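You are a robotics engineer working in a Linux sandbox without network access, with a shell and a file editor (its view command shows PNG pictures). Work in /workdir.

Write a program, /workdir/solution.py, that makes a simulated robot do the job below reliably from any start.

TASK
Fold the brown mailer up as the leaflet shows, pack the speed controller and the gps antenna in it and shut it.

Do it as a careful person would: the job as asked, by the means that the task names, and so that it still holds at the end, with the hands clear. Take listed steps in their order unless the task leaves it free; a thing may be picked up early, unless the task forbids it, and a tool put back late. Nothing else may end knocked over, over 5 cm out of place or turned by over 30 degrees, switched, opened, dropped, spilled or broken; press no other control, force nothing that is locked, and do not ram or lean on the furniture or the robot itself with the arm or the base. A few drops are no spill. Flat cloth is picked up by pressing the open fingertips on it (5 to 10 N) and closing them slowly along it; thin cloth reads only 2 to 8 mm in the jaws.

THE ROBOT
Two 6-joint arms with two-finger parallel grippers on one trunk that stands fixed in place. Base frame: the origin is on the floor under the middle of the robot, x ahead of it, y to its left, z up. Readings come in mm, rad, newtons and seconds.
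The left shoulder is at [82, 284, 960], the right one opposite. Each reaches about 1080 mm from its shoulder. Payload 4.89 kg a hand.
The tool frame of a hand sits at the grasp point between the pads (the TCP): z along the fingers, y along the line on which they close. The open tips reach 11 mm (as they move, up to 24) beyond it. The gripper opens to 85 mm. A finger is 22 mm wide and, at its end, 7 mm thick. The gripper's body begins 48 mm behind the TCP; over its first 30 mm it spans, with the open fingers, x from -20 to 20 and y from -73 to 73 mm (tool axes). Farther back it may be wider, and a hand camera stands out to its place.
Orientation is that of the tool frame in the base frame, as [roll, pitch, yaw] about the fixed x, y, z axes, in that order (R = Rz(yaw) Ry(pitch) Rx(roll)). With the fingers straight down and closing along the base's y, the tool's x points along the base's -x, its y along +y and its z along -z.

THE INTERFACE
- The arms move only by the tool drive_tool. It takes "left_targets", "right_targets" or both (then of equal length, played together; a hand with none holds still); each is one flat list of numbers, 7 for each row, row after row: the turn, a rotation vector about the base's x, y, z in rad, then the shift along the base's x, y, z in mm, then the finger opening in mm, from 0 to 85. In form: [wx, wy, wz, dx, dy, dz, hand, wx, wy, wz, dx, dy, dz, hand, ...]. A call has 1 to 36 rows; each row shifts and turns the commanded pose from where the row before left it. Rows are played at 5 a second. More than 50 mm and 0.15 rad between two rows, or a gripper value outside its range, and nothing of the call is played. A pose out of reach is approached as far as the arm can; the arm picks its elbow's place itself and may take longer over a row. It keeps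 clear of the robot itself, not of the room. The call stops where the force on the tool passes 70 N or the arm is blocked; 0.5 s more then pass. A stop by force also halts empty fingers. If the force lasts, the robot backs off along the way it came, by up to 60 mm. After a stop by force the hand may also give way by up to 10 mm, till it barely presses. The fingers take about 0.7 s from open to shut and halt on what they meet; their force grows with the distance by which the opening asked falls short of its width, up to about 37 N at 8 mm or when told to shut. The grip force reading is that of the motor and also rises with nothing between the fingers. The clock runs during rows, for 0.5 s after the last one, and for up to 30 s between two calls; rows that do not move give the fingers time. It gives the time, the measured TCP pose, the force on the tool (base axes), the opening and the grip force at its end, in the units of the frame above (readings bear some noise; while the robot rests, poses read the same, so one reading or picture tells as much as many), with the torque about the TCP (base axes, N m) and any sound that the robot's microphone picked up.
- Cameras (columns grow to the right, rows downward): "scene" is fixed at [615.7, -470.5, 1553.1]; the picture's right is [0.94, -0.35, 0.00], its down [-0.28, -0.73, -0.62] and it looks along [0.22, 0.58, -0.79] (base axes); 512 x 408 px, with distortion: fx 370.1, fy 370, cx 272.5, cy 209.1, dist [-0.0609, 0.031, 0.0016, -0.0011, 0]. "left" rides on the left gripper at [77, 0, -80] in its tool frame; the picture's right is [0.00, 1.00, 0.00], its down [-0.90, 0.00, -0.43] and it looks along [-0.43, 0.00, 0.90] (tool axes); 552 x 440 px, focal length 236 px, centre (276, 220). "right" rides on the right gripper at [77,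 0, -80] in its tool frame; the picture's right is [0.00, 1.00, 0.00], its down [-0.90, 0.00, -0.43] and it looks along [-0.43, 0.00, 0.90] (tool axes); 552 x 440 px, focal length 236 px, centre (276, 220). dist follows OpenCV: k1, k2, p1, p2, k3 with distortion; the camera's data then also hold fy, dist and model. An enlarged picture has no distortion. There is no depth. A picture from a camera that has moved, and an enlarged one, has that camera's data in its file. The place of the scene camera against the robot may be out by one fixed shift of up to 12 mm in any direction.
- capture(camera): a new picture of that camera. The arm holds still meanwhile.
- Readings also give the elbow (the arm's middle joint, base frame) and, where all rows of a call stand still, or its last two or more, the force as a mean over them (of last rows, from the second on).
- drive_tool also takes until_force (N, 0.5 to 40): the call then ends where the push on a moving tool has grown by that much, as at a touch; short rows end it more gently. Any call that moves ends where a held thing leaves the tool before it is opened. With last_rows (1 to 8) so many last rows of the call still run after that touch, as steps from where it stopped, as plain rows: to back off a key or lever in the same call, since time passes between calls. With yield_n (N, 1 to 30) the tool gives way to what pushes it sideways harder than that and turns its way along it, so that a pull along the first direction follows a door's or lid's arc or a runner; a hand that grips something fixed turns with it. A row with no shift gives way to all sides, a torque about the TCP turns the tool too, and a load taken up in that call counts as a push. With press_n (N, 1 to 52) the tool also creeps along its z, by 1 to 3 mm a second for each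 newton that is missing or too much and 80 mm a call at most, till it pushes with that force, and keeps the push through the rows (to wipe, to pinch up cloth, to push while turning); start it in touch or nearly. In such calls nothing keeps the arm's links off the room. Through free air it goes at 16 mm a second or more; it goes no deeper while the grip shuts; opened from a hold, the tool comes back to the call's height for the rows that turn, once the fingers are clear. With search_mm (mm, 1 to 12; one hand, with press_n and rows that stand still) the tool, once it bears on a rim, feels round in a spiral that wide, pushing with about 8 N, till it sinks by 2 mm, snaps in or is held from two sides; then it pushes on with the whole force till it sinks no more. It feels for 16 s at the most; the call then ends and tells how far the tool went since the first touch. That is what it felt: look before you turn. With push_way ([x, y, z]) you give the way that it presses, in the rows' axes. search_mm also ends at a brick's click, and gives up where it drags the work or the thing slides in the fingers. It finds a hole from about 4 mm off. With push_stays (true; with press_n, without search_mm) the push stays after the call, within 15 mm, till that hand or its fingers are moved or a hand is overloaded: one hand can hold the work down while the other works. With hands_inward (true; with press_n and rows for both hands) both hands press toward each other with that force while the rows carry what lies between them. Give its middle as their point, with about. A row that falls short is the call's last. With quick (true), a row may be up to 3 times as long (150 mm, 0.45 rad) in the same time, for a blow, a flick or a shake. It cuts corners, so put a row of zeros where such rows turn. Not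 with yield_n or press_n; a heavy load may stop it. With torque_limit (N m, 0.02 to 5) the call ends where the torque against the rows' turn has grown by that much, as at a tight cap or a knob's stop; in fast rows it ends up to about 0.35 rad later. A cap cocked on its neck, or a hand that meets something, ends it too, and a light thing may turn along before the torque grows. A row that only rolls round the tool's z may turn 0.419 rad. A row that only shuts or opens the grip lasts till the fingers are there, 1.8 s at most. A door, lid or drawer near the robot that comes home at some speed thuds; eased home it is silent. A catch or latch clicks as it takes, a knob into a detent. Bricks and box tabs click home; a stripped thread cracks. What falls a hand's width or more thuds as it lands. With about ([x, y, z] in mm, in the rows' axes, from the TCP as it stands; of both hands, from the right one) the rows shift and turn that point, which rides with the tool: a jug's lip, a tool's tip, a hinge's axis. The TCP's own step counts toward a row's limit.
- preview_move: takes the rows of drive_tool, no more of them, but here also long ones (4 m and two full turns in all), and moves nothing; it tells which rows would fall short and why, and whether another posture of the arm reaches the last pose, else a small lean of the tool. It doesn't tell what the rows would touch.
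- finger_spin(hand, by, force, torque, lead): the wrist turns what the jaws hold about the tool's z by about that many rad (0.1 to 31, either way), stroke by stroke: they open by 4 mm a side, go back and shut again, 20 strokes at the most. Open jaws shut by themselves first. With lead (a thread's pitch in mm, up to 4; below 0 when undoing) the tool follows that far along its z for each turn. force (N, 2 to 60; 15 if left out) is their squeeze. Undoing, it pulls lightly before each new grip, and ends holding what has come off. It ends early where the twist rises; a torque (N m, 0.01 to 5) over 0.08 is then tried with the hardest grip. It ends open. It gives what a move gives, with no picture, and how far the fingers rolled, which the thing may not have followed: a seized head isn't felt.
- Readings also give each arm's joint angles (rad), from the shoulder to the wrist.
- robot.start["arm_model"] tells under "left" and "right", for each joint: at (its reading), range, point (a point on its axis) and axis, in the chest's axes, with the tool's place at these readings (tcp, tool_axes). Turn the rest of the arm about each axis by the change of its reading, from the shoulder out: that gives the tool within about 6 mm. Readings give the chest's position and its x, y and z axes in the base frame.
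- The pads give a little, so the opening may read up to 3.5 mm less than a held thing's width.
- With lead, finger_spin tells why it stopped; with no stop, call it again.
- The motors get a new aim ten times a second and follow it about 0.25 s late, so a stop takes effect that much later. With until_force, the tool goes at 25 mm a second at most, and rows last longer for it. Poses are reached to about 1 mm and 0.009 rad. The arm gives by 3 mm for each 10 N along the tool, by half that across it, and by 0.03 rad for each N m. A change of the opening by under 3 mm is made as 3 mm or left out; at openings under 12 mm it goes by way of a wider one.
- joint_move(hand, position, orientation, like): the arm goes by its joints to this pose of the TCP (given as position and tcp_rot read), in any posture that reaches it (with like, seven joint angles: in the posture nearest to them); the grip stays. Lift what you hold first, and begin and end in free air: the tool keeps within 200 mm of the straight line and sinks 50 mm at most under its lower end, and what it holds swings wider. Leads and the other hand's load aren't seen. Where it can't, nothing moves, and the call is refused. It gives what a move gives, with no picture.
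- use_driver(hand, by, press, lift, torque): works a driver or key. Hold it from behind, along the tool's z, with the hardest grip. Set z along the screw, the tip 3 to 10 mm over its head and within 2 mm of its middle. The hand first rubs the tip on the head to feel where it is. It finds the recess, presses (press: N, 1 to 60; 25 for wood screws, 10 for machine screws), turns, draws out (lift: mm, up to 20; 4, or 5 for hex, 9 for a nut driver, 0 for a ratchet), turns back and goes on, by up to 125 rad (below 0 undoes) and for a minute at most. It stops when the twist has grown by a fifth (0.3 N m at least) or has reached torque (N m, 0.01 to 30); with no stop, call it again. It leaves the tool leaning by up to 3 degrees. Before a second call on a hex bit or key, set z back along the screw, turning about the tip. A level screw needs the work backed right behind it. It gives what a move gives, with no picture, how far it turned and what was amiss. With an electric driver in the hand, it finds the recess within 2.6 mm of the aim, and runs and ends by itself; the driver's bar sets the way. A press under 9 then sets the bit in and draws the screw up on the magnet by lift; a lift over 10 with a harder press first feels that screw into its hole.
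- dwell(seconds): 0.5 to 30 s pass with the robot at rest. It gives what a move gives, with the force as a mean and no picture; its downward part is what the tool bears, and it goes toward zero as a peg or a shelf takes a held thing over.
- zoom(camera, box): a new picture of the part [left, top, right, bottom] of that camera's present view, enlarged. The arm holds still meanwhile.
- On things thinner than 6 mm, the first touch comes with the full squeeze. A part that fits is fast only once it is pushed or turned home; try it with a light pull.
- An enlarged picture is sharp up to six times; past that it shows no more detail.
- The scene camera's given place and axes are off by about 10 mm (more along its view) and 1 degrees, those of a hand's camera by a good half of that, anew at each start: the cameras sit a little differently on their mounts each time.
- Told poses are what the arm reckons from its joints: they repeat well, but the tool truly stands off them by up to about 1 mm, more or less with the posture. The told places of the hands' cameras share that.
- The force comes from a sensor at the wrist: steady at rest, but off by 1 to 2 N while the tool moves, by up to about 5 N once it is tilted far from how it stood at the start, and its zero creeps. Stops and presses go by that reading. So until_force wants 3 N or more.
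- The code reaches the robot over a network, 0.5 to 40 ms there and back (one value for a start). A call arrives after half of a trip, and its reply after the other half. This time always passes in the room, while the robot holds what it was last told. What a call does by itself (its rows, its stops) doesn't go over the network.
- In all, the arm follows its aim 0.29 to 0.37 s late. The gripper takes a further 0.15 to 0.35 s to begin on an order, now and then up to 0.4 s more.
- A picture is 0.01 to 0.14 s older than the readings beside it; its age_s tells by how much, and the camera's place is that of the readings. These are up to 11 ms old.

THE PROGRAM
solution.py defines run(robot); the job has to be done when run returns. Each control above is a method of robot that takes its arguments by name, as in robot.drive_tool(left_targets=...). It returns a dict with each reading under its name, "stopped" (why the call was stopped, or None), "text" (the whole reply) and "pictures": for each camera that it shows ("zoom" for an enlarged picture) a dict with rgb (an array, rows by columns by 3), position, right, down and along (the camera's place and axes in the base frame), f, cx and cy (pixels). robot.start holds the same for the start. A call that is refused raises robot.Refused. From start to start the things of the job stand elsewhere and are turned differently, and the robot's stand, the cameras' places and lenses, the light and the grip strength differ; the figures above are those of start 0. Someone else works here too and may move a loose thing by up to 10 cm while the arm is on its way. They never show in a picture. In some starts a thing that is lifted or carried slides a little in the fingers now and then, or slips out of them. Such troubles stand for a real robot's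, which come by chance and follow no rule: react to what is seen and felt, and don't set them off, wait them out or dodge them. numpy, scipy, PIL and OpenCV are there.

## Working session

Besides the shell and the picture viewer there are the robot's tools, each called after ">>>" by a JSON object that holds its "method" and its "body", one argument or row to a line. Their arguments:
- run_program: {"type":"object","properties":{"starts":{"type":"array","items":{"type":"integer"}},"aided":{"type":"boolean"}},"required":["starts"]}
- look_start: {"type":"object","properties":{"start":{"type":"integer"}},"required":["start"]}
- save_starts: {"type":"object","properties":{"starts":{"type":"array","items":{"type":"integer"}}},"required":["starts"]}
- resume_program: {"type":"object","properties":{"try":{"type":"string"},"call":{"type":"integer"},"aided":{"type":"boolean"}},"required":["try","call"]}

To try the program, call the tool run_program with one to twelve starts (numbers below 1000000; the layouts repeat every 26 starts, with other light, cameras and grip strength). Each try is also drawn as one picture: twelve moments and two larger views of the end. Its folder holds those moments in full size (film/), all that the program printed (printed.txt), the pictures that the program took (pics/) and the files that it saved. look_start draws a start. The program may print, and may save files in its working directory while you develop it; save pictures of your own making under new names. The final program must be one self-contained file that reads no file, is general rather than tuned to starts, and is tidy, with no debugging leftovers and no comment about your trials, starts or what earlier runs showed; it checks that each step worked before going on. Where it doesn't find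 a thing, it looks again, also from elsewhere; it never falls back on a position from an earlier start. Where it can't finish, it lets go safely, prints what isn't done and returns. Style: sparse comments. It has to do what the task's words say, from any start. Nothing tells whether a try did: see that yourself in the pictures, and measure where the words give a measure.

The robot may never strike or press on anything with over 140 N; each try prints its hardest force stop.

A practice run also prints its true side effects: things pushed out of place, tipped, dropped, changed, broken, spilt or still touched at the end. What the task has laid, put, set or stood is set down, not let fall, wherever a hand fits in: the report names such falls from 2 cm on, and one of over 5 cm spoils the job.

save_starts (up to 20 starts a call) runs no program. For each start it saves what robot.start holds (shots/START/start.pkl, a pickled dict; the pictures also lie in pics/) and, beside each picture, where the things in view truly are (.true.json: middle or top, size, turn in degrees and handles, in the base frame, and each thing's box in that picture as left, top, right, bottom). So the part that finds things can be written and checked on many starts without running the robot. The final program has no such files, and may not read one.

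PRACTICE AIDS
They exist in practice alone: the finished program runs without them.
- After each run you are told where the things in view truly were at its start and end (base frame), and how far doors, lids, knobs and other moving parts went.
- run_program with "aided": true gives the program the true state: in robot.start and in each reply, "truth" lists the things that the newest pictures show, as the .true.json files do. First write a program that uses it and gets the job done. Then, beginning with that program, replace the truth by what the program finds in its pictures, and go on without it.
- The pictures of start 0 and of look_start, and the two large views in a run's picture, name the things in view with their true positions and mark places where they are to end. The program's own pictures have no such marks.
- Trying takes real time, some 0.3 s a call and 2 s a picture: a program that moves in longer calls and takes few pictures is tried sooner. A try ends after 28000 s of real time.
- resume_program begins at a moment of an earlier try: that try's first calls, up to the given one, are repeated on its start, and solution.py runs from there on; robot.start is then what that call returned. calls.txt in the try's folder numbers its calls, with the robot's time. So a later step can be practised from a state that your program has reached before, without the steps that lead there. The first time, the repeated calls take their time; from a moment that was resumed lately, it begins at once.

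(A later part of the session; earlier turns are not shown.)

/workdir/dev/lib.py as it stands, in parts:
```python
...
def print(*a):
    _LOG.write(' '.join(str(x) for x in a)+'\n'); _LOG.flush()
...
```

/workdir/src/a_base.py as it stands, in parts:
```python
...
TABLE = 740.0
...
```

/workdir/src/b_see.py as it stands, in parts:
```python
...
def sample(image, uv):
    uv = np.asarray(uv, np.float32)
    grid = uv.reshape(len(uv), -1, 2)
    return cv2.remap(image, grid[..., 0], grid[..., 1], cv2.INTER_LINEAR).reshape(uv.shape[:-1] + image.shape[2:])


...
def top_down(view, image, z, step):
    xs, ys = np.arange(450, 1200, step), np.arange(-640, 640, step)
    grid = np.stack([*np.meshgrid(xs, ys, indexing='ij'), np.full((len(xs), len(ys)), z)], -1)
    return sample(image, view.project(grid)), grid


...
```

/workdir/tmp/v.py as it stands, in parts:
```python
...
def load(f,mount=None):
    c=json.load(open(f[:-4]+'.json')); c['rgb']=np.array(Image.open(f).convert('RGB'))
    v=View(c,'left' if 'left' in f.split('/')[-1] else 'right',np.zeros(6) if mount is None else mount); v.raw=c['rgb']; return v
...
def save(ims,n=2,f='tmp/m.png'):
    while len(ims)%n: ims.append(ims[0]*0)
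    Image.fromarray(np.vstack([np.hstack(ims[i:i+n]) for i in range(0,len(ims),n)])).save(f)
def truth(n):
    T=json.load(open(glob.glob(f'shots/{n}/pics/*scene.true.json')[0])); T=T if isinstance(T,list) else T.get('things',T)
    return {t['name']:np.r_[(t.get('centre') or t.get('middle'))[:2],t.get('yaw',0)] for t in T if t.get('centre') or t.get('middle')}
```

```bash
cd /workdir && for f in e12 e16 e18 e19 e20 e21 e22 e24 e25; do echo "#### $f"; cat dev/$f.py; done; ls runs | tail -20
```

```text
#### e12
def run(robot):
    b=Bot(robot); b.scene=b.cap(); b.setframe(); E=630; r=26
    def mv(h,*q,**k): return b.mv(h,*[put((b.c,b.M),x) for x in q],**k)
    b.rel('left',(0,0,60))
    mv('left',L((-40,10,80),-90,20,180),L((-40,10,8),-90,20,180)); hold(b,'left',15); b.say('press')
    def low(y,z,w,a=35): return L((-42,y,z),-90,90-a,-90,w,off=(0,-w/2,0))
    mv('right',L((0,-200,150),0,20,-90,30),low(-150,40,30),low(-122,-12,30),low(-99,-12,30)); b.say('under')
    mv('right',low(-97,0,30),low(-92,12,30),low(-86,22,30)); b.say('lift')
    P=fw(-1,35,r,0); 
    mv('right',low(-51.5-r*cosd(35)-1.5*sind(35),1.5+r*sind(35)-1.5*cosd(35),16),fw(-1,35,r,3),P,P); b.say('pinch'); b.cap('right')
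    mv('left',L((-40,10,90),-90,20,180)); b.go('left',A(650,420,950),DOWN)
    f=(b.c,b.M); g=fr(E+70,0,90)
    mv('right',*[fw(-1,a,r,up=.5) for a in range(40,91,5)]); b.say('90','r')
    dy=(90-np.degrees(np.arctan2(f[1][1,0],f[1][0,0])))%360
    b.mv('right',*[put(blend(f,g,t,dy),fw(-1,90,r,up=1)) for t in np.linspace(0,1,30)[1:]]); b.setframe(*g); b.say('spun','r')
    mv('left',L((100,100,120),90,30,15),L((45,92,40),90,30,15),L((45,92,10),90,30,15)); hold(b,'left',15); b.say('press')
    mv('right',*[arc(t,max(90-t,20),r) for t in range(5,46,5)]); b.say('45')
    mv('right',*[arc(t,max(90-t,20),r,-1) for t in range(50,91,5)]); b.say('90'); b.look(b.c,400)
    mv('left',L((70,105,50),90,30,15),L((260,130,150),90,30,15)); b.say('left')
    for t in (110,130,138,143): mv('right',arc(t-5,20,r,-1),arc(t,20,r,-1)); b.say(t,'r')
    mv('right',*[arc(t,max(90-t,20),r) for t in range(140,-1,-5)]); b.say('back','r'); b.look(b.c,400)
#### e16
def run(robot):
    b=Bot(robot); b.scene=b.cap(); E=630; r=26; b.w['right']=0; b.w['left']=0
    def mv(h,*q,**k): return b.mv(h,*[put((b.c,b.M),x) for x in q],**k)
    b.setframe(*fr(750,-20,90)); mv('right',fw(-1,90,r,up=.5)); b.say('slid','r')
    Q=lambda z,k=0:L((62+.4*k,102+.9*k,z),210,58,65)
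    mv('left',Q(110,30),Q(40),Q(16)); hold(b,'left',15); b.say('press')
    r=15; A25=lambda t,a,up=0,w=0:arc(t,a,r,up,25,w)
    b.grip('right',14); mv('right',A25(0,90,0,14)); b.grip('right',0); b.say('repinch')
    for ts in (range(5,56,5),range(60,101,5),range(105,126,5)):
        mv('right',*[A25(t,max(90-t,-3)) for t in ts]); b.say(ts[-1])
    b.look(b.c,400)
    mv('right',*[A25(t,max(90-t,-3)) for t in (115,105,95,85,75)]); b.say('75')
    mv('left',Q(30,10),L((170,140,50),210,58,65),L((280,160,90),210,58,65)); settle(b,'left'); b.say('left')
    mv('right',*[A25(t,90-t) for t in range(70,-1,-5)],*[A25(0,a,.5) for a in (97,104,111,118)]); b.say('118','r')
    mv('right',*[A25(0,a,.5) for a in (111,104,97,90,85)]); b.say('85','r'); b.cap('right')
    def ear2(*a):
        P=ear(*a); return [(p-A(0,0,3),R,w) for p,R,w in P]
    for f,lam in ((-1,5),(1,35)):
        P=ear2(1,f,lam,30); mv('left',*P[:3]); b.say('ear0','l'); mv('left',*P[3:-2]); b.say('ear','l'); mv('left',*P[-2:]); b.say('out','l')
    b.go('left',A(620,330,950),b.R['left'])
    mv('right',*[A25(t,85) for t in range(5,86,5)],A25(85,85,-3)); b.say('back','r')
    b.setframe(*fr(750,-20,90,85)); up,over=backwall(1)
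    mv('left',*up[:2]); b.say('behind')
    for i in (2,4,6): mv('left',*up[i:i+2]); b.say('up')
    b.setframe(*fr(750,-20,90)); mv('right',A25(89,88,-3)); b.setframe(*fr(750,-20,90,89)); b.say('square')
    for P in over: mv('left',P); b.say('over','l')
    b.cap('left'); b.grip('left',30); b.say('open')
    b.go('left',b.p['left']-90*b.R['left'][:,2]); b.say('out'); b.cap('left')
#### e18
def run(robot):
    b=Bot(robot); b.scene=b.cap()
    def mv(h,*q,**k): return b.mv(h,*[put((b.c,b.M),x) for x in q],**k)
    b.go('right',A(560,-330,950),DOWN,0)
    b.setframe(*fr(752,-28,85,90))
    def H(z,w,s=1): return F(s,80-w/2,z,0,w,5,2,22)
    p,R,w=H(25,30); mv('left',(p-90*R[:,2],R,w),H(25,30)); b.grip('left',0); b.say('grip')
    hold_=H(25,0)
    b.mv('left',*[put(fr(752-32*t,-28+28*t,85+5*t,90-90*t,3*np.sin(np.pi*t)),hold_) for t in np.linspace(0,1,15)[1:]]); b.setframe(*fr(720,0,90)); b.say('upright')
    for f,lam in ((-1,0),(1,0)):
        P=ear(-1,f,lam,30); P=[(p-A(0,0,2),R,w) for p,R,w in P]; mv('right',*P[:3]); b.say('ear0','r'); mv('right',*P[3:-2]); b.say('ear','r'); mv('right',*P[-2:]); b.say('out','r')
    b.go('right',A(650,-330,950),b.R['right'])
    b.mv('left',*[put(fr(720+30*t,30*t,90,90*t,3*np.sin(np.pi*t)-2*t),hold_) for t in np.linspace(0,1,15)[1:]]); b.setframe(*fr(750,30,90,90)); b.say('back')
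    up,over=backwall(-1)
    mv('right',*up[:2]); b.say('behind')
    for i in (2,4,6): mv('right',*up[i:i+2]); b.say('up')
    mv('right',*over[:4]); b.say('over','r')
    for P in over[4:]: mv('right',P); b.say('over','r')
    b.grip('right',30); b.say('open')
    b.go('right',b.p['right']-70*b.R['right'][:,2]); b.say('out'); b.grip('right',0)
    for z in (70,66,63): mv('right',F(-1,79,z,0,0,0,2,22)); b.say(z)
    b.go('right',b.p['right']-70*b.R['right'][:,2]); b.cap('right')
#### e19
def run(robot):
    b=Bot(robot); b.scene=b.cap(); b.w['left']=0
    def mv(h,*q,**k): return b.mv(h,*[put((b.c,b.M),x) for x in q],**k)
    b.setframe(*fr(750,30,90,90))
    up,over=backwall(-1)
    mv('right',*over[:7],step=15); b.say('over','r')
    mv('right',*[P for P in over[7:] for _ in (0,1)],over[-1],over[-1]); b.say('squeezed')
    b.grip('right',26); b.say('open','r')
    b.go('right',b.p['right']-60*b.R['right'][:,2]); b.say('out','r'); b.grip('right',0)
    for z in (70,66,63): mv('right',F(-1,79,z,0,0,0,2,22)); b.say(z,'r')
    b.go('right',b.p['right']-70*b.R['right'][:,2]); b.cap('right')
#### e20
def run(robot):
    b=Bot(robot); b.scene=b.cap(); b.w['left']=0; b.w['right']=0
    def mv(h,*q,**k): return b.mv(h,*[put((b.c,b.M),x) for x in q],**k)
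    b.setframe(*fr(750,30,90,90))
    mv('right',F(-1,79,70,0,0,0,2,22)); mv('right',F(-1,79,54,0,0,0,2,22),until_force=4); b.say('seat')
    mv('right',F(-1,79,130,0,0,0,2,22)); b.mv('right',put(fr(700,0,90),L((-250,40,200),-60,20,180)))
    hold_=F(1,80,25,0,0,5,2,22)
    b.mv('left',*[put(fr(750-50*t,30-30*t,90,90-90*t,3*np.sin(np.pi*t)),hold_) for t in np.linspace(0,1,15)[1:]]); b.setframe(*fr(700,0,90)); b.say('upright')
    b.grip('left',28); b.go('left',b.p['left']-70*b.R['left'][:,2]); b.say('free','l')
    b.setframe()
    T=lambda s,z,w,x=0:L((x,51.5,z),90*s,0,0,w)
    mv('left',L((110,-30,240),40,0,0,45),T(1,240,45),T(1,143,45)); b.grip('left',0); b.say('lid','l')
    P=wing(-1); mv('right',*P[:3]); b.say('w0','r'); mv('right',*P[3:-2]); b.say('w1'); mv('right',*P[-2:]); b.say('out','r')
    b.grip('left',40); mv('left',T(1,240,40),L((220,60,240),60,20,0,0)); b.say('free','l')
    mv('right',L((-150,20,260),-60,20,180,45),T(-1,240,45),T(-1,143,45)); b.grip('right',0); b.say('lid','r')
    P=wing(1); mv('left',*P[:3]); b.say('w0','l'); mv('left',*P[3:-2]); b.say('w1'); mv('left',*P[-2:]); b.say('out','l')
    S=lambda k,y,w:L((50+k,y,105+k),90,45,0,w)
    mv('left',S(80,40,45),S(0,40,45),S(0,49,8),S(0,50,0)); b.grip('left',0); b.say('side')
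    b.grip('right',30); mv('right',T(-1,235,30,-10),L((-10,80,235),-90,0,0,0))
    K=lambda phi,rho:L((-10,51.5-rho*sind(phi),160.2+rho*cosd(phi)),-90)
    mv('right',K(-35,42),*[K(p,33) for p in (0,30,60,90,115)]); b.say('TF')
    mv('right',L((-10,18,235),-90)); b.say('TF off','r')
    mv('left',S(0,40,45),S(80,40,45)); b.say('free','l'); b.cap('right'); b.look(b.c+A(0,0,60),300)
#### e21
def run(robot):
    b=Bot(robot); b.scene=b.cap(); b.w['right']=0
    def mv(h,*q,**k): return b.mv(h,*[put((b.c,b.M),x) for x in q],**k)
    b.setframe(A(752,-5,740),Rz(89))
    H=lambda z:L((86,-5,z),90,35,0,0)
    mv('left',L((140,0,180),90,35,0,0),H(100),H(70)); hold(b,'left',6); b.say('hold','l')
    p,R,w=shut(0)
    mv('right',(p+A(0,3,75),R,w)); mv('right',(p+A(0,3,20),R,w),(p,R,w)); b.say('astride')
    for als in ((10,20,30),(40,48,55),(60,65,70),(75,80,85),(88,90)):
        mv('right',*[shut(a) for a in als]); b.say(f'al {als[-1]}'); b.look(b.c+A(0,0,60),260)
    b.rel('right',(0,0,-6),until_force=6); b.say('press')
    b.rel('right',(0,0,60)); b.say('off'); b.call('dwell',seconds=3); b.look(b.c+A(0,0,60),260)
    mv('left',H(150)); b.call('dwell',seconds=10); b.look(b.c+A(0,0,60),260)
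#### e22
def run(robot):
    b=Bot(robot); b.scene=b.cap(); b.w['right']=36
    def mv(h,*q,**k): return b.mv(h,*[put((b.c,b.M),x) for x in q],**k)
    b.setframe(A(752,-5,740),Rz(89))
    def S(a):
        p,R,w=shut(a); k=np.interp(a,(30,50,66,80),(0,3,3,0))
        return (p+k*A(0,sind(a),-cosd(a))+A(0,1,0),R,w)
    for als in ((10,20,30),(40,48),(53,),(56,),(59,),(62,),(65,),(68,),(72,),(78,),(85,),(88,90)):
        r=mv('right',*[S(a) for a in als]); b.say(f'al {als[-1]}','r')
        if als[-1] in (56,62,68,90): b.look(b.c+A(50,-40,60),150)
        if r['stopped']: return
    b.rel('right',(0,0,-4)); b.say('press')
    b.rel('right',(0,0,60)); b.say('off'); b.call('dwell',seconds=3); b.look(b.c+A(0,0,60),260)
    b.rel('left',(0,50,80)); b.call('dwell',seconds=10); b.look(b.c+A(0,0,60),260)
#### e24
def run(robot):
    b=Bot(robot); b.scene=b.cap()
    def pose(t): 
        m=t.truth['brown mailer']; return A(*m['centre'][:2],m['yaw'])
    def P(x,y,z,h,sp=0):
        R=Rz(sp)@Rx(-25 if h=='left' else 25)@Ry(-15)@Rz(90 if h=='left' else -90)@DOWN
        return (A(x,y,z)-R[:,2]*tiplen(0),R,0)
    b.go('left',A(620,400,1000),DOWN,0); b.go('right',A(540,-400,1000),DOWN,0)
    for N,step,d,rot in ((3,5,-30,0),(10,5,30,0),(3,30,-30,0),(25,10,30,0),(3,5,0,25),(10,5,0,-25),(3,20,0,25)):
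        b.cap(); b.setframe(); p0=pose(b)
        cands=[(A(100,0,0),A(-100,0,0)),(A(0,170,0),A(0,-30,0)),(A(45,160,0),A(-60,-20,0)),(A(-45,160,0),A(60,-20,0))]
        u,v=max(cands,key=lambda c:abs((b.M@(c[0]-c[1]))[1])/np.linalg.norm(c[0]-c[1])); u,v=b.c+b.M@u,b.c+b.M@v
        if u[1]<v[1]: u,v=v,u
        m=(u+v)/2
        b.path(left=[P(*u[:2],800,'left'),P(*u[:2],750,'left')],right=[P(*v[:2],800,'right'),P(*v[:2],750,'right')])
        r=b.call('drive_tool',left_targets=[0]*7*8,right_targets=[0]*7*8,press_n=N,push_way=[0,0,-1]); b.sync('left'); b.sync('right'); b.rep('press')
        zl,zr=[(b.p[h]+b.R[h][:,2]*tiplen(0))[2] for h in ('left','right')]
        ts=np.linspace(0,1,6)[1:] if rot else [1]
        W=lambda q,t:(m+Rz(rot*t)@(q-m)+A(d*t,0,0))[:2]
        b.path(left=[P(*W(u,t),zl,'left',rot*t) for t in ts],right=[P(*W(v,t),zr,'right',rot*t) for t in ts],step=step,press_n=N,push_way=[0,0,-1]); b.rep('drag')
        b.sync('left'); b.sync('right')
        b.path(left=[(b.p['left']+A(0,30,80),None,None)],right=[(b.p['right']+A(0,-30,80),None,None)]); b.sync('left'); b.sync('right')
        b.cap('left'); print('RES',N,step,d,rot,pose(b)-p0)
#### e25
def aim(target,yaw,dist,pitch=15,lean=0,w=85):
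    R=Ry(-pitch)@Rx(lean)@Rz(yaw)@DOWN
    ray=R@A(-sind(17),0,cosd(17))
    return (A(*target)-dist*ray-R@A(77,0,-80),R,w)
def run(robot):
    b=Bot(robot); out=[]
    def cap(h): 
        r=b.call('capture',camera=h); p=dict(r['pictures'][h]); p['hand']=h; p['tcp']=b.last[h+'_position']; p['rot']=b.last[h+'_tcp_rot']; p['truth']=r.get('truth'); out.append(p)
    V=lambda s:aim((800,s*290,740),-90*s,370,10)
    b.path(left=[V(1)],right=[V(-1)]); cap('left'); cap('right')
    b.setframe(); c=b.c+b.M@A(0,50,0)
    for h,s in (('left',1),('right',-1)):
        for yaw,d in ((-90,330),(0,260),(80,330)):
            b.mv(h,aim(c,yaw*s,d,20)); cap(h)
        b.mv(h,aim((700,s*330,740),0,370,10),aim((700,s*400,740),-90*s,370,10))
    pickle.dump(out,open('views.pkl','wb'))
028_start21
029_start21
030_start21
031_start21
032_start21
032_start5
033_start0
033_start1
033_start10
033_start12
033_start16
033_start18
033_start19
033_start24
033_start25
033_start3
033_start4
033_start6
034_start16
034_start24
```

```bash
cd /workdir && cat tmp/mont.py | head -30; ls runs/033_start0/pics runs/034_start24/pics; python3 - <<'E'
from PIL import Image
import numpy as np
ims=[np.array(Image.open(f'runs/033_start{n}/pics/{k}').convert('RGB')) for n in (0,4,24) for k in ('002_left.png',)]
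import glob
print(glob.glob('runs/033_start0/pics/*'))
E
cat dev/geo.py
```

```text
import sys
from PIL import Image, ImageDraw
out=sys.argv[1]; n=int(sys.argv[2]); fs=sys.argv[3:]
ims=[Image.open(f).convert('RGB') for f in fs]
W=max(i.width for i in ims);H=max(i.height for i in ims)
o=Image.new('RGB',(W*n,H*((len(ims)+n-1)//n)))
for i,im in enumerate(ims):
    ImageDraw.Draw(im).text((4,4),fs[i].split('/')[-1],fill=(255,0,0))
    o.paste(im,((i%n)*W,(i//n)*H))
o.save(out)
runs/033_start0/pics:
000_left.json
000_left.png
000_right.json
000_right.png
000_scene.json
000_scene.png
002_left.json
002_left.png

runs/034_start24/pics:
000_left.json
000_left.png
000_right.json
000_right.png
000_scene.json
000_scene.png
002_left.json
002_left.png
003_right.json
003_right.png
005_left.json
005_left.png
008_left.json
008_left.png
010_left.json
010_left.png
014_right.json
014_right.png
017_right.json
017_right.png
019_right.json
019_right.png
['runs/033_start0/pics/002_left.png', 'runs/033_start0/pics/000_scene.png', 'runs/033_start0/pics/000_left.json', 'runs/033_start0/pics/000_left.png', 'runs/033_start0/pics/000_scene.json', 'runs/033_start0/pics/000_right.png', 'runs/033_start0/pics/002_left.json', 'runs/033_start0/pics/000_right.json']
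import numpy as np, cv2
from scipy.spatial.transform import Rotation as Rot
A=lambda *v: np.array(v,float)
def rot(ax,d): return Rot.from_rotvec(np.radians(d)*A(*ax)).as_matrix()
PAN={'base':(None,None,None,[(-83.3,-51.5),(83.3,-51.5),(83.3,51.5),(-83.3,51.5)]),
'FW':('base',(0,-51.5),(-1,0,0),[(-80,-51.5),(-80,-109.5),(80,-109.5),(80,-51.5)]),
'BW':('base',(0,51.5),(1,0,0),[(-80,51.5),(80,51.5),(80,110.4),(-80,110.4)]),
'LID':('BW',(0,110.4),(1,0,0),[(-72,110.4),(72,110.4),(72,210.2),(-72,210.2)]),
'TF':('LID',(0,210.2),(1,0,0),[(-67,210.2),(67,210.2),(67,244),(62,255),(51,260),(-51,260),(-62,255),(-67,244)])}
for c,s in (('r',1),('l',-1)):
    m=lambda L:[(s*x,y) for x,y in L]; ax=(0,-s,0)
    ear=[(80,54.5),(122,54.5),(126,58),(126,92),(102,107),(80,108)]
    PAN[c+'fe']=('FW',(s*80,0),ax,m([(x,-y) for x,y in ear])); PAN[c+'be']=('BW',(s*80,0),ax,m(ear))
    PAN[c+'ow']=('base',(s*83.3,0),ax,m([(83.3,-52),(142.3,-52),(142.3,52),(83.3,52)]))
    PAN[c+'wt']=(c+'ow',(s*142.3,0),ax,m([(142.3,-48),(149,-48),(149,48),(142.3,48)]))
    PAN[c+'iw']=(c+'wt',(s*149,0),ax,m([(149,-48),(204,-45),(204,45),(149,48)]))
    PAN[c+'w']=('LID',(s*72,0),ax,m([(72,111),(80,113),(97,123),(110,137),(120,153),(120,183),(72,200)]))
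def frames(ang,c=A(0,0,0),M=np.eye(3)):
    F={}
    for n,(par,pv,ax,poly) in PAN.items():
        if par is None: F[n]=(M,A(*c)); continue
        R0,t0=F[par]; R=rot(ax,ang.get(n,0)); p=A(*pv,1.5)
        F[n]=(R0@R,t0+R0@(p-R@p))
    return F
def polys(ang,c=A(0,0,0),M=np.eye(3)):
    return {n:np.array([(x,y,1.5) for x,y in PAN[n][3]])@R.T+t for n,(R,t) in frames(ang,c,M).items()}
_S={}
for n,v in PAN.items():
    P=np.array(v[3],np.float32); g=np.stack(np.meshgrid(np.arange(-210,211,4.),np.arange(-112,262,4.)),-1).reshape(-1,2)
    g=g[[cv2.pointPolygonTest(P,(float(a),float(b)),False)>=0 for a,b in g]]
    e=np.vstack([np.linspace(P[i-1],P[i],int(np.linalg.norm(P[i-1]-P[i])/2)+2) for i in range(len(P))])
    g=np.vstack([g,e]); _S[n]=np.c_[g,np.full(len(g),1.5)]
def cloud(ang,c=A(0,0,0),M=np.eye(3)): return {n:_S[n]@R.T+t for n,(R,t) in frames(ang,c,M).items()}
def tiplen(w): return 11+np.sqrt(57.5**2-(37-(85.4-w)/2)**2)-44
def hand_parts(w):
    "(name, centre, axes, half sizes) in the tool frame"
    t=tiplen(w); I=np.eye(3); out=[]
    def bar(n,a,b,hx,ht):
        a,b=A(0,*a),A(0,*b); d=b-a; L=np.linalg.norm(d); z=d/L
        out.append((n,(a+b)/2,np.c_[A(1,0,0),np.cross(z,A(1,0,0)),z],A(hx,ht,L/2+ht*.6)))
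    for s,k in ((1,'+'),(-1,'-')):
        out.append(('pad'+k,A(0,s*(w/2+3.6),t-18.75),I,A(11,3.6,18.75)))
        out.append(('back'+k,A(0,s*(w/2+10.2),t-26),I,A(8,3.2,19)))
        j=(s*(w/2+7.5),t-44.5); k2=(s*(w/2+25.5),t-51)
        d=np.clip((85.4-w)/85.4,0,1); el=(s*(30.6+31.7*np.cos(np.radians(-6.8+46*d))),-83.5+31.7*np.sin(np.radians(-6.8+46*d)))
        bar('inner'+k,(s*13.2,-77.5),j,19.5,5.5); bar('foll'+k,j,k2,13.5,6); bar('coup'+k,k2,el,13.5,6); bar('drv'+k,el,(s*30.6,-83.5),10,6)
    out.append(('palm',A(0,0,-75),I,A(30,25,12))); out.append(('body',A(0,0,-100),I,A(33,42,18)))
    out.append(('cyl',A(0,0,-190),I,A(39,39,105)))
    out.append(('cam',A(84,0,-95),rot((0,1,0),-25.5),A(16,16,16))); out.append(('stalk',A(54,0,-112),rot((0,1,0),-25.5),A(24,7,7)))
    out.append(('plug',A(-48,0,-108),I,A(12,18,28)))
    return out
def sdf_parts(P,pose):
    p,R,w=pose; Q=(P-p)@R; o={}
    for n,c,ax,h in hand_parts(w):
        q=np.abs((Q-c)@ax)
        q=np.c_[np.hypot(q[:,0],q[:,1])-h[0],q[:,2]-h[2]] if n=='cyl' else q-h
        o[n]=np.linalg.norm(np.maximum(q,0),axis=1)+np.minimum(q.max(1),0)
    return o
_C=np.array([(i,j,k) for i in (-1,1) for j in (-1,1) for k in (-1,1)],float)
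_G=np.array([(i,j,k) for i in np.linspace(-1,1,5) for j in np.linspace(-1,1,5) for k in np.linspace(-1,1,7) if max(abs(i),abs(j),abs(k))==1])
def part_pts(n,c,ax,h,dense=True):
    if n=='cyl': return c+np.array([(h[0]*np.cos(a),h[0]*np.sin(a),z) for a in np.linspace(0,6.283,16,endpoint=False) for z in np.linspace(-h[2],h[2],12 if dense else 2)])
    return c+((_G if dense else _C)*h)@ax.T
def hand_pts(pose): 
    p,R,w=pose; return {q[0]:part_pts(*q)@R.T+p for q in hand_parts(w)}
def clear(pose,ang,c=A(0,0,0),M=np.eye(3),lim=4):
    out=[]
    for n,P in cloud(ang,c,M).items():
        for k,d in sdf_parts(P,pose).items():
            if d.min()-1.5<lim: out.append((round(float(d.min()-1.5),1),n,k))
    for k,P in hand_pts(pose).items():
        if P[:,2].min()-(740 if c[2]>600 else c[2])<lim: out.append((round(float(P[:,2].min()-(740 if c[2]>600 else c[2])),1),'table',k))
    return sorted(out)
def hand_gap(a,b):
    return min((round(float(d.min()),1),n,k) for n,P in hand_pts(a).items() for k,d in sdf_parts(P,b).items())
def ik(h,p,R):
    "joint angles (q1,q2,q4,q5,q6,q7) in the start posture's branch; None if out of reach; also points"
    if h=='right':
        S=np.diag([1.,-1,1]); r=ik('left',S@p,S@R@S)
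        return r and (r[0],[S@x for x in r[1]])
    B=A(60,420,960); z=R[:,2]; W=p-242*z; d=W-B; rr=np.hypot(d[0],d[1])
    psi=np.arctan2(d[1],d[0])+np.arcsin(134/rr); er=A(np.cos(psi),np.sin(psi),0); el=A(-np.sin(psi),np.cos(psi),0); ez=A(0,0,1)
    beta=np.arctan2(-z@er,-z@ez); a=er*np.cos(beta)-ez*np.sin(beta); n=-ez*np.cos(beta)-er*np.sin(beta)
    q6=np.pi/2+np.arctan2(np.cross(n,z)@a,n@z)
    V=d-100*a; x,y=V@er,V@ez; c4=(x*x+y*y-425**2-392**2)/(2*425*392)
    if c4>1: return None
    q4=np.arccos(c4); q2=np.arctan2(x,y)-np.arctan2(392*np.sin(q4),425+392*c4)
    q7=np.arctan2(np.cross(-a,R[:,0])@-z,-a@R[:,0])
    E=B+425*(np.sin(q2)*er+np.cos(q2)*ez); W1=B+x*er+y*ez
    return A(-psi,q2,q4,q2+q4-beta,q6,q7),[B-138*el,E-138*el,E-7*el,W1-7*el,W1-134*el,W]
def render(views,size=420):
    "views: list of (ang,[poses],(azimuth,elevation),label) in the mailer frame"
    ims=[]
    for ang,poses,(az,el),label in views:
        im=np.full((size,size,3),235,np.uint8); V=rot((1,0,0),el-90)@rot((0,0,1),-az); sc=size/470
        it=[]
        for n,P in polys(ang).items():
            it+= [((P@V.T)[:,2].mean(),P@V.T,(120,165,205))]
        for i,(p,R,w) in enumerate(poses):
            for q in hand_parts(w):
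                Q=(part_pts(*q,dense=False)@R.T+p)@V.T; it.append((Q[:,2].mean(),Q,((200,120,90),(90,170,90))[i%2]))
        for _,Q,col in sorted(it,key=lambda t:t[0]):
            uv=cv2.convexHull(np.c_[size/2+Q[:,0]*sc,size*.72-Q[:,1]*sc].astype(np.int32))
            o=im.copy(); cv2.fillPoly(o,[uv],col); im=cv2.addWeighted(o,.6,im,.4,0); cv2.polylines(im,[uv],True,(40,40,40),1)
        cv2.putText(im,str(label),(4,14),0,.45,(0,0,200)); ims.append(im)
    while len(ims)%4: ims.append(ims[0]*0)
    cv2.imwrite('/workdir/tmp/g.png',np.vstack([np.hstack(ims[i:i+4]) for i in range(0,len(ims),4)]))
```

```bash
cd /workdir && python3 tmp/mont.py tmp/m.png 3 runs/033_start{0,4,12,19}/pics/002_left.png runs/034_start24/pics/002_left.png runs/034_start24/pics/003_right.png; python3 - <<'E'
import json,glob
T=json.load(open(glob.glob('shots/0/pics/*scene.true.json')[0]))
T=T if isinstance(T,list) else T.get('things',T)
for t in T:
    if 'mailer ' not in t['name']: print(t)
E
ls shots
```

```text
{'name': 'brown mailer', 'centre': [807.0, 227.0, 741.0], 'size': [166.0, 103.0, 3.0], 'yaw': -158.0, 'tilt': 0, 'foot_top_z': [740.0, 743.0], 'box': [220, 161, 286, 209]}
{'name': 'speed controller', 'centre': [946.0, 401.0, 748.0], 'size': [79.0, 38.0, 16.0], 'yaw': 38.0, 'tilt': 0, 'foot_top_z': [740.0, 756.0], 'box': [266, 124, 287, 144]}
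{'name': 'gps antenna', 'centre': [826.0, -288.0, 748.0], 'size': [52.0, 52.0, 16.0], 'yaw': -12.0, 'tilt': 0, 'foot_top_z': [740.0, 756.0], 'box': [325, 333, 351, 360]}
0
1
10
11
12
13
14
15
16
17
18
19
2
20
21
22
23
24
25
3
4
5
6
7
8
9
```

View /workdir/tmp/m.png

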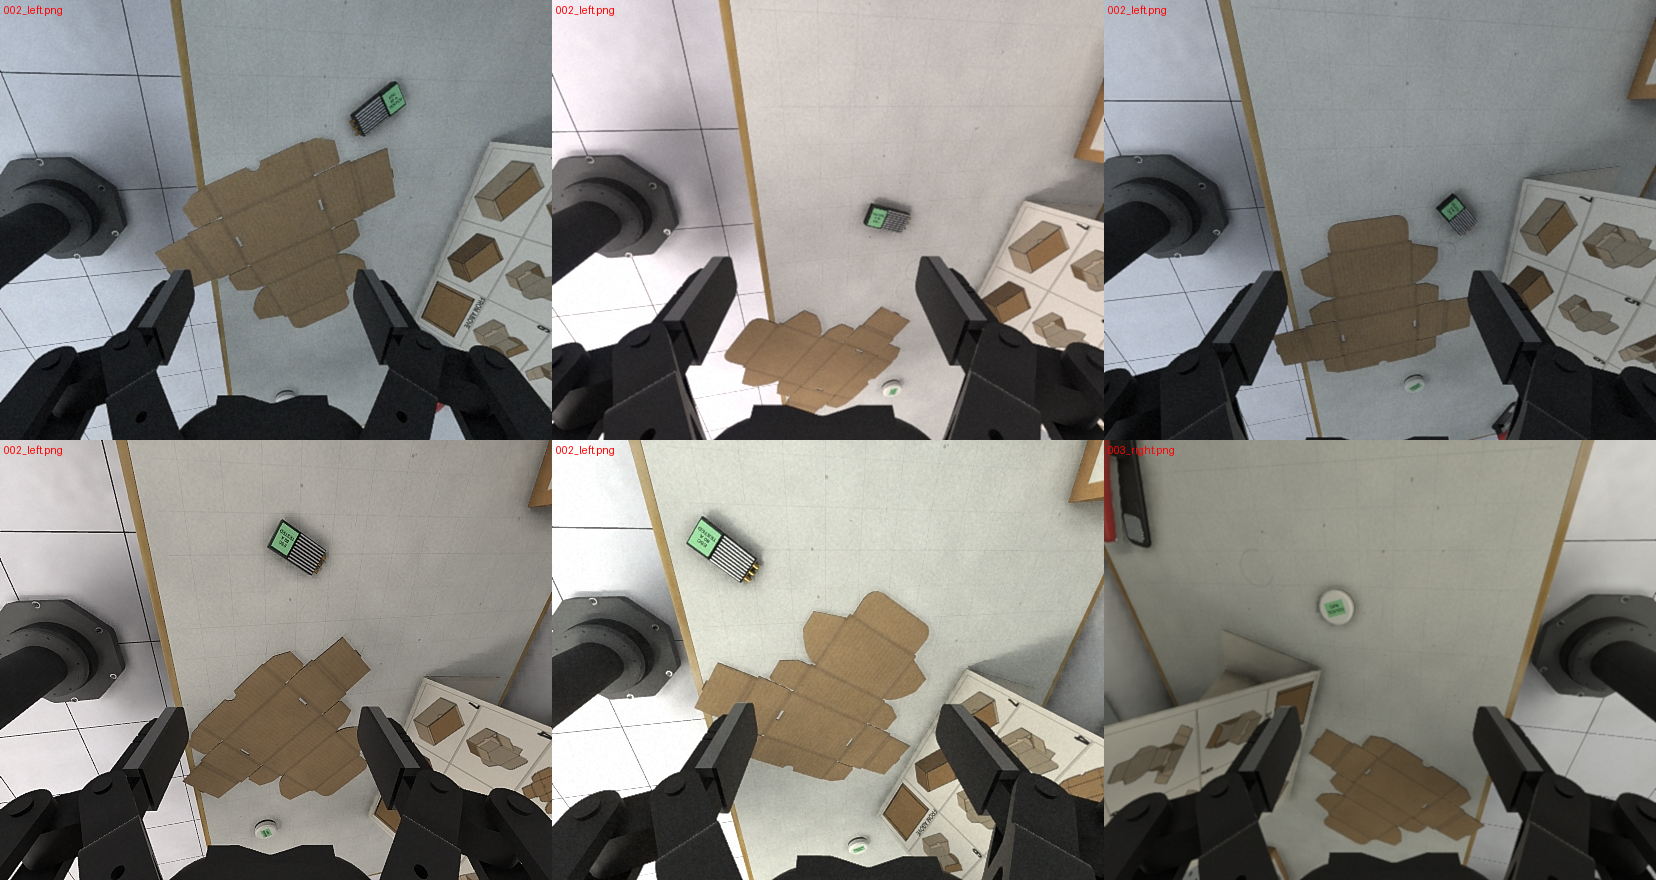

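```bash
cd /workdir && cat > tmp/t1.py <<'E'
exec(open('/workdir/tmp/v.py').read())
for n in range(26):
    T=truth(n); print(n,*[f"{k[:5]}{v}" for k,v in T.items() if 'mailer ' not in k])
E
python3 tmp/t1.py
cat > tmp/t2.py <<'E'
exec(open('/workdir/tmp/v.py').read())
ims=[]
for f in ['runs/033_start0/pics/002_left.png','runs/033_start19/pics/002_left.png','runs/034_start24/pics/003_right.png','runs/034_start16/pics/003_right.png']:
    v=load(f); im,g=top_down(v,v.raw,TABLE,2); ims.append(im[::-1,::-1])
save(ims,2)
E
python3 tmp/t2.py
```

```text
0 brown[ 807.  227. -158.] speed[946. 401.  38.] gps a[ 826. -288.  -12.]
1 brown[773. -46. -58.] speed[ 778.  363. -129.] gps a[ 669. -384.  -72.]
2 brown[ 714.   17. -112.] speed[ 809.  299. -167.] gps a[ 800. -263.  -74.]
3 brown[ 855. -100.  129.] speed[726. 316. 126.] gps a[ 861. -317. -125.]
4 brown[ 823. -182.   52.] speed[902. 217. 162.] gps a[ 968. -287.   82.]
5 brown[ 751.  -48. -124.] speed[793. 317. -54.] gps a[ 784. -269.  128.]
6 brown[ 798.   -4. -120.] speed[688. 303.  98.] gps a[ 781. -263.   76.]
7 brown[ 794. -198.  -47.] speed[ 818.  272. -128.] gps a[ 700. -369. -157.]
8 brown[757. -19. -62.] speed[716. 254.  28.] gps a[ 719. -289.  -75.]
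9 brown[ 777.   -2. -108.] speed[757. 303.  16.] gps a[ 809. -270.   59.]
10 brown[771. -42. -28.] speed[ 726.  342. -112.] gps a[ 692. -204.  158.]
11 brown[ 809. -148. -130.] speed[810. 209.  61.] gps a[ 753. -371.  -84.]
12 brown[800. -31.   4.] speed[934. 227. 133.] gps a[ 888. -234. -145.]
13 brown[ 801.   82. -167.] speed[ 741.  268. -101.] gps a[ 831. -288. -159.]
14 brown[786. -77.  21.] speed[822. 272. -46.] gps a[ 844. -242. -162.]
15 brown[767. -89. -30.] speed[ 698.  334. -149.] gps a[ 656. -362.  111.]
16 brown[ 845. -169.   62.] speed[ 838.  230. -137.] gps a[1033. -217. -121.]
17 brown[ 720.    5. -112.] speed[732. 328. 131.] gps a[ 804. -259.  -72.]
18 brown[ 760.  -36. -111.] speed[659. 339. 134.] gps a[ 655. -370.   37.]
19 brown[ 796.   93. -137.] speed[833. 398. 149.] gps a[ 774. -212.  -74.]
20 brown[ 786.  -25. -119.] speed[ 903.  371. -110.] gps a[ 701. -323.  174.]
21 brown[ 763. -111.  -99.] speed[ 878.  175. -142.] gps a[ 714. -391.   34.]
22 brown[777. -52. -56.] speed[801. 381. -39.] gps a[ 764. -341.   39.]
23 brown[ 732.  -55. -127.] speed[842. 370. 103.] gps a[ 670. -286. -105.]
24 brown[768.  89. -33.] speed[659. 389. 140.] gps a[ 869. -314. -164.]
25 brown[ 732.   51. -123.] speed[942. 331. -79.] gps a[ 732. -201.  -53.]
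```

View /workdir/tmp/m.png

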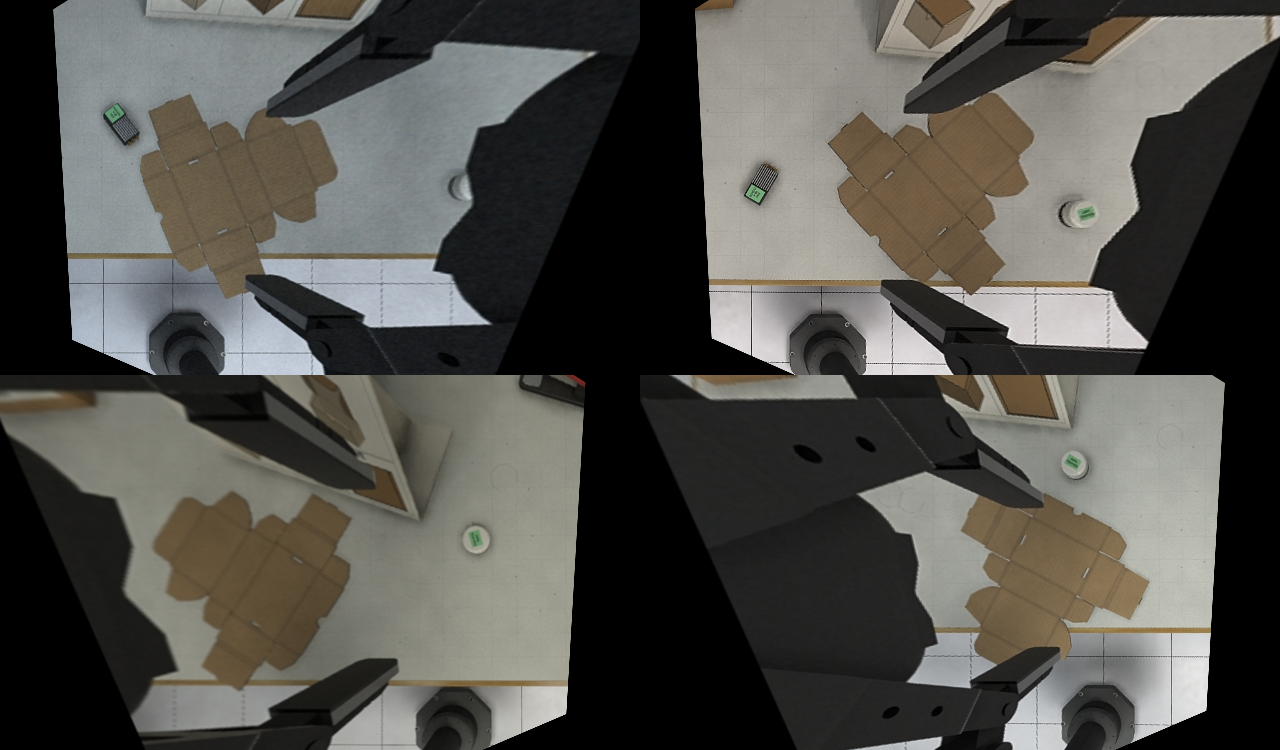

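```bash
cd /workdir && cat > tmp/t3.py <<'E'
exec(open('/workdir/tmp/v.py').read())
ims=[]
for n in range(26):
    f=glob.glob(f'shots/{n}/pics/*scene.png')[0]; c=json.load(open(f[:-4]+'.json')); im=np.array(Image.open(f).convert('RGB'))
    xs,ys=np.arange(1300,500,-4.),np.arange(700,-700,-4.)
    g=np.stack([*np.meshgrid(xs,ys,indexing='ij'),np.full((len(xs),len(ys)),740.)],-1)
    Q=(g-np.array(c['position']))@np.column_stack([c[k] for k in ('right','down','along')])
    K=np.array([[c['f'],0,c['cx']],[0,c.get('fy',c['f']),c['cy']],[0,0,1]])
    uv=cv2.projectPoints(Q.reshape(-1,3),np.zeros(3),np.zeros(3),K,np.array(c.get('dist',[0]*5),float))[0].reshape(g.shape[:2]+(2,))
    o=sample(im,uv).copy(); o=np.clip(o*(170/np.median(o[80:150,100:250])),0,255).astype(np.uint8)
    for x in range(600,1300,100): cv2.line(o,(0,(1300-x)//4),(8 if x!=1000 else 350,(1300-x)//4),(255,0,0),1)
    cv2.line(o,(175,190),(175,200),(255,0,0),1)
    cv2.putText(o,str(n),(10,20),0,.6,(255,0,0),2); ims.append(o)
save(ims,5)
E
python3 tmp/t3.py
```

```text
(no output)
```

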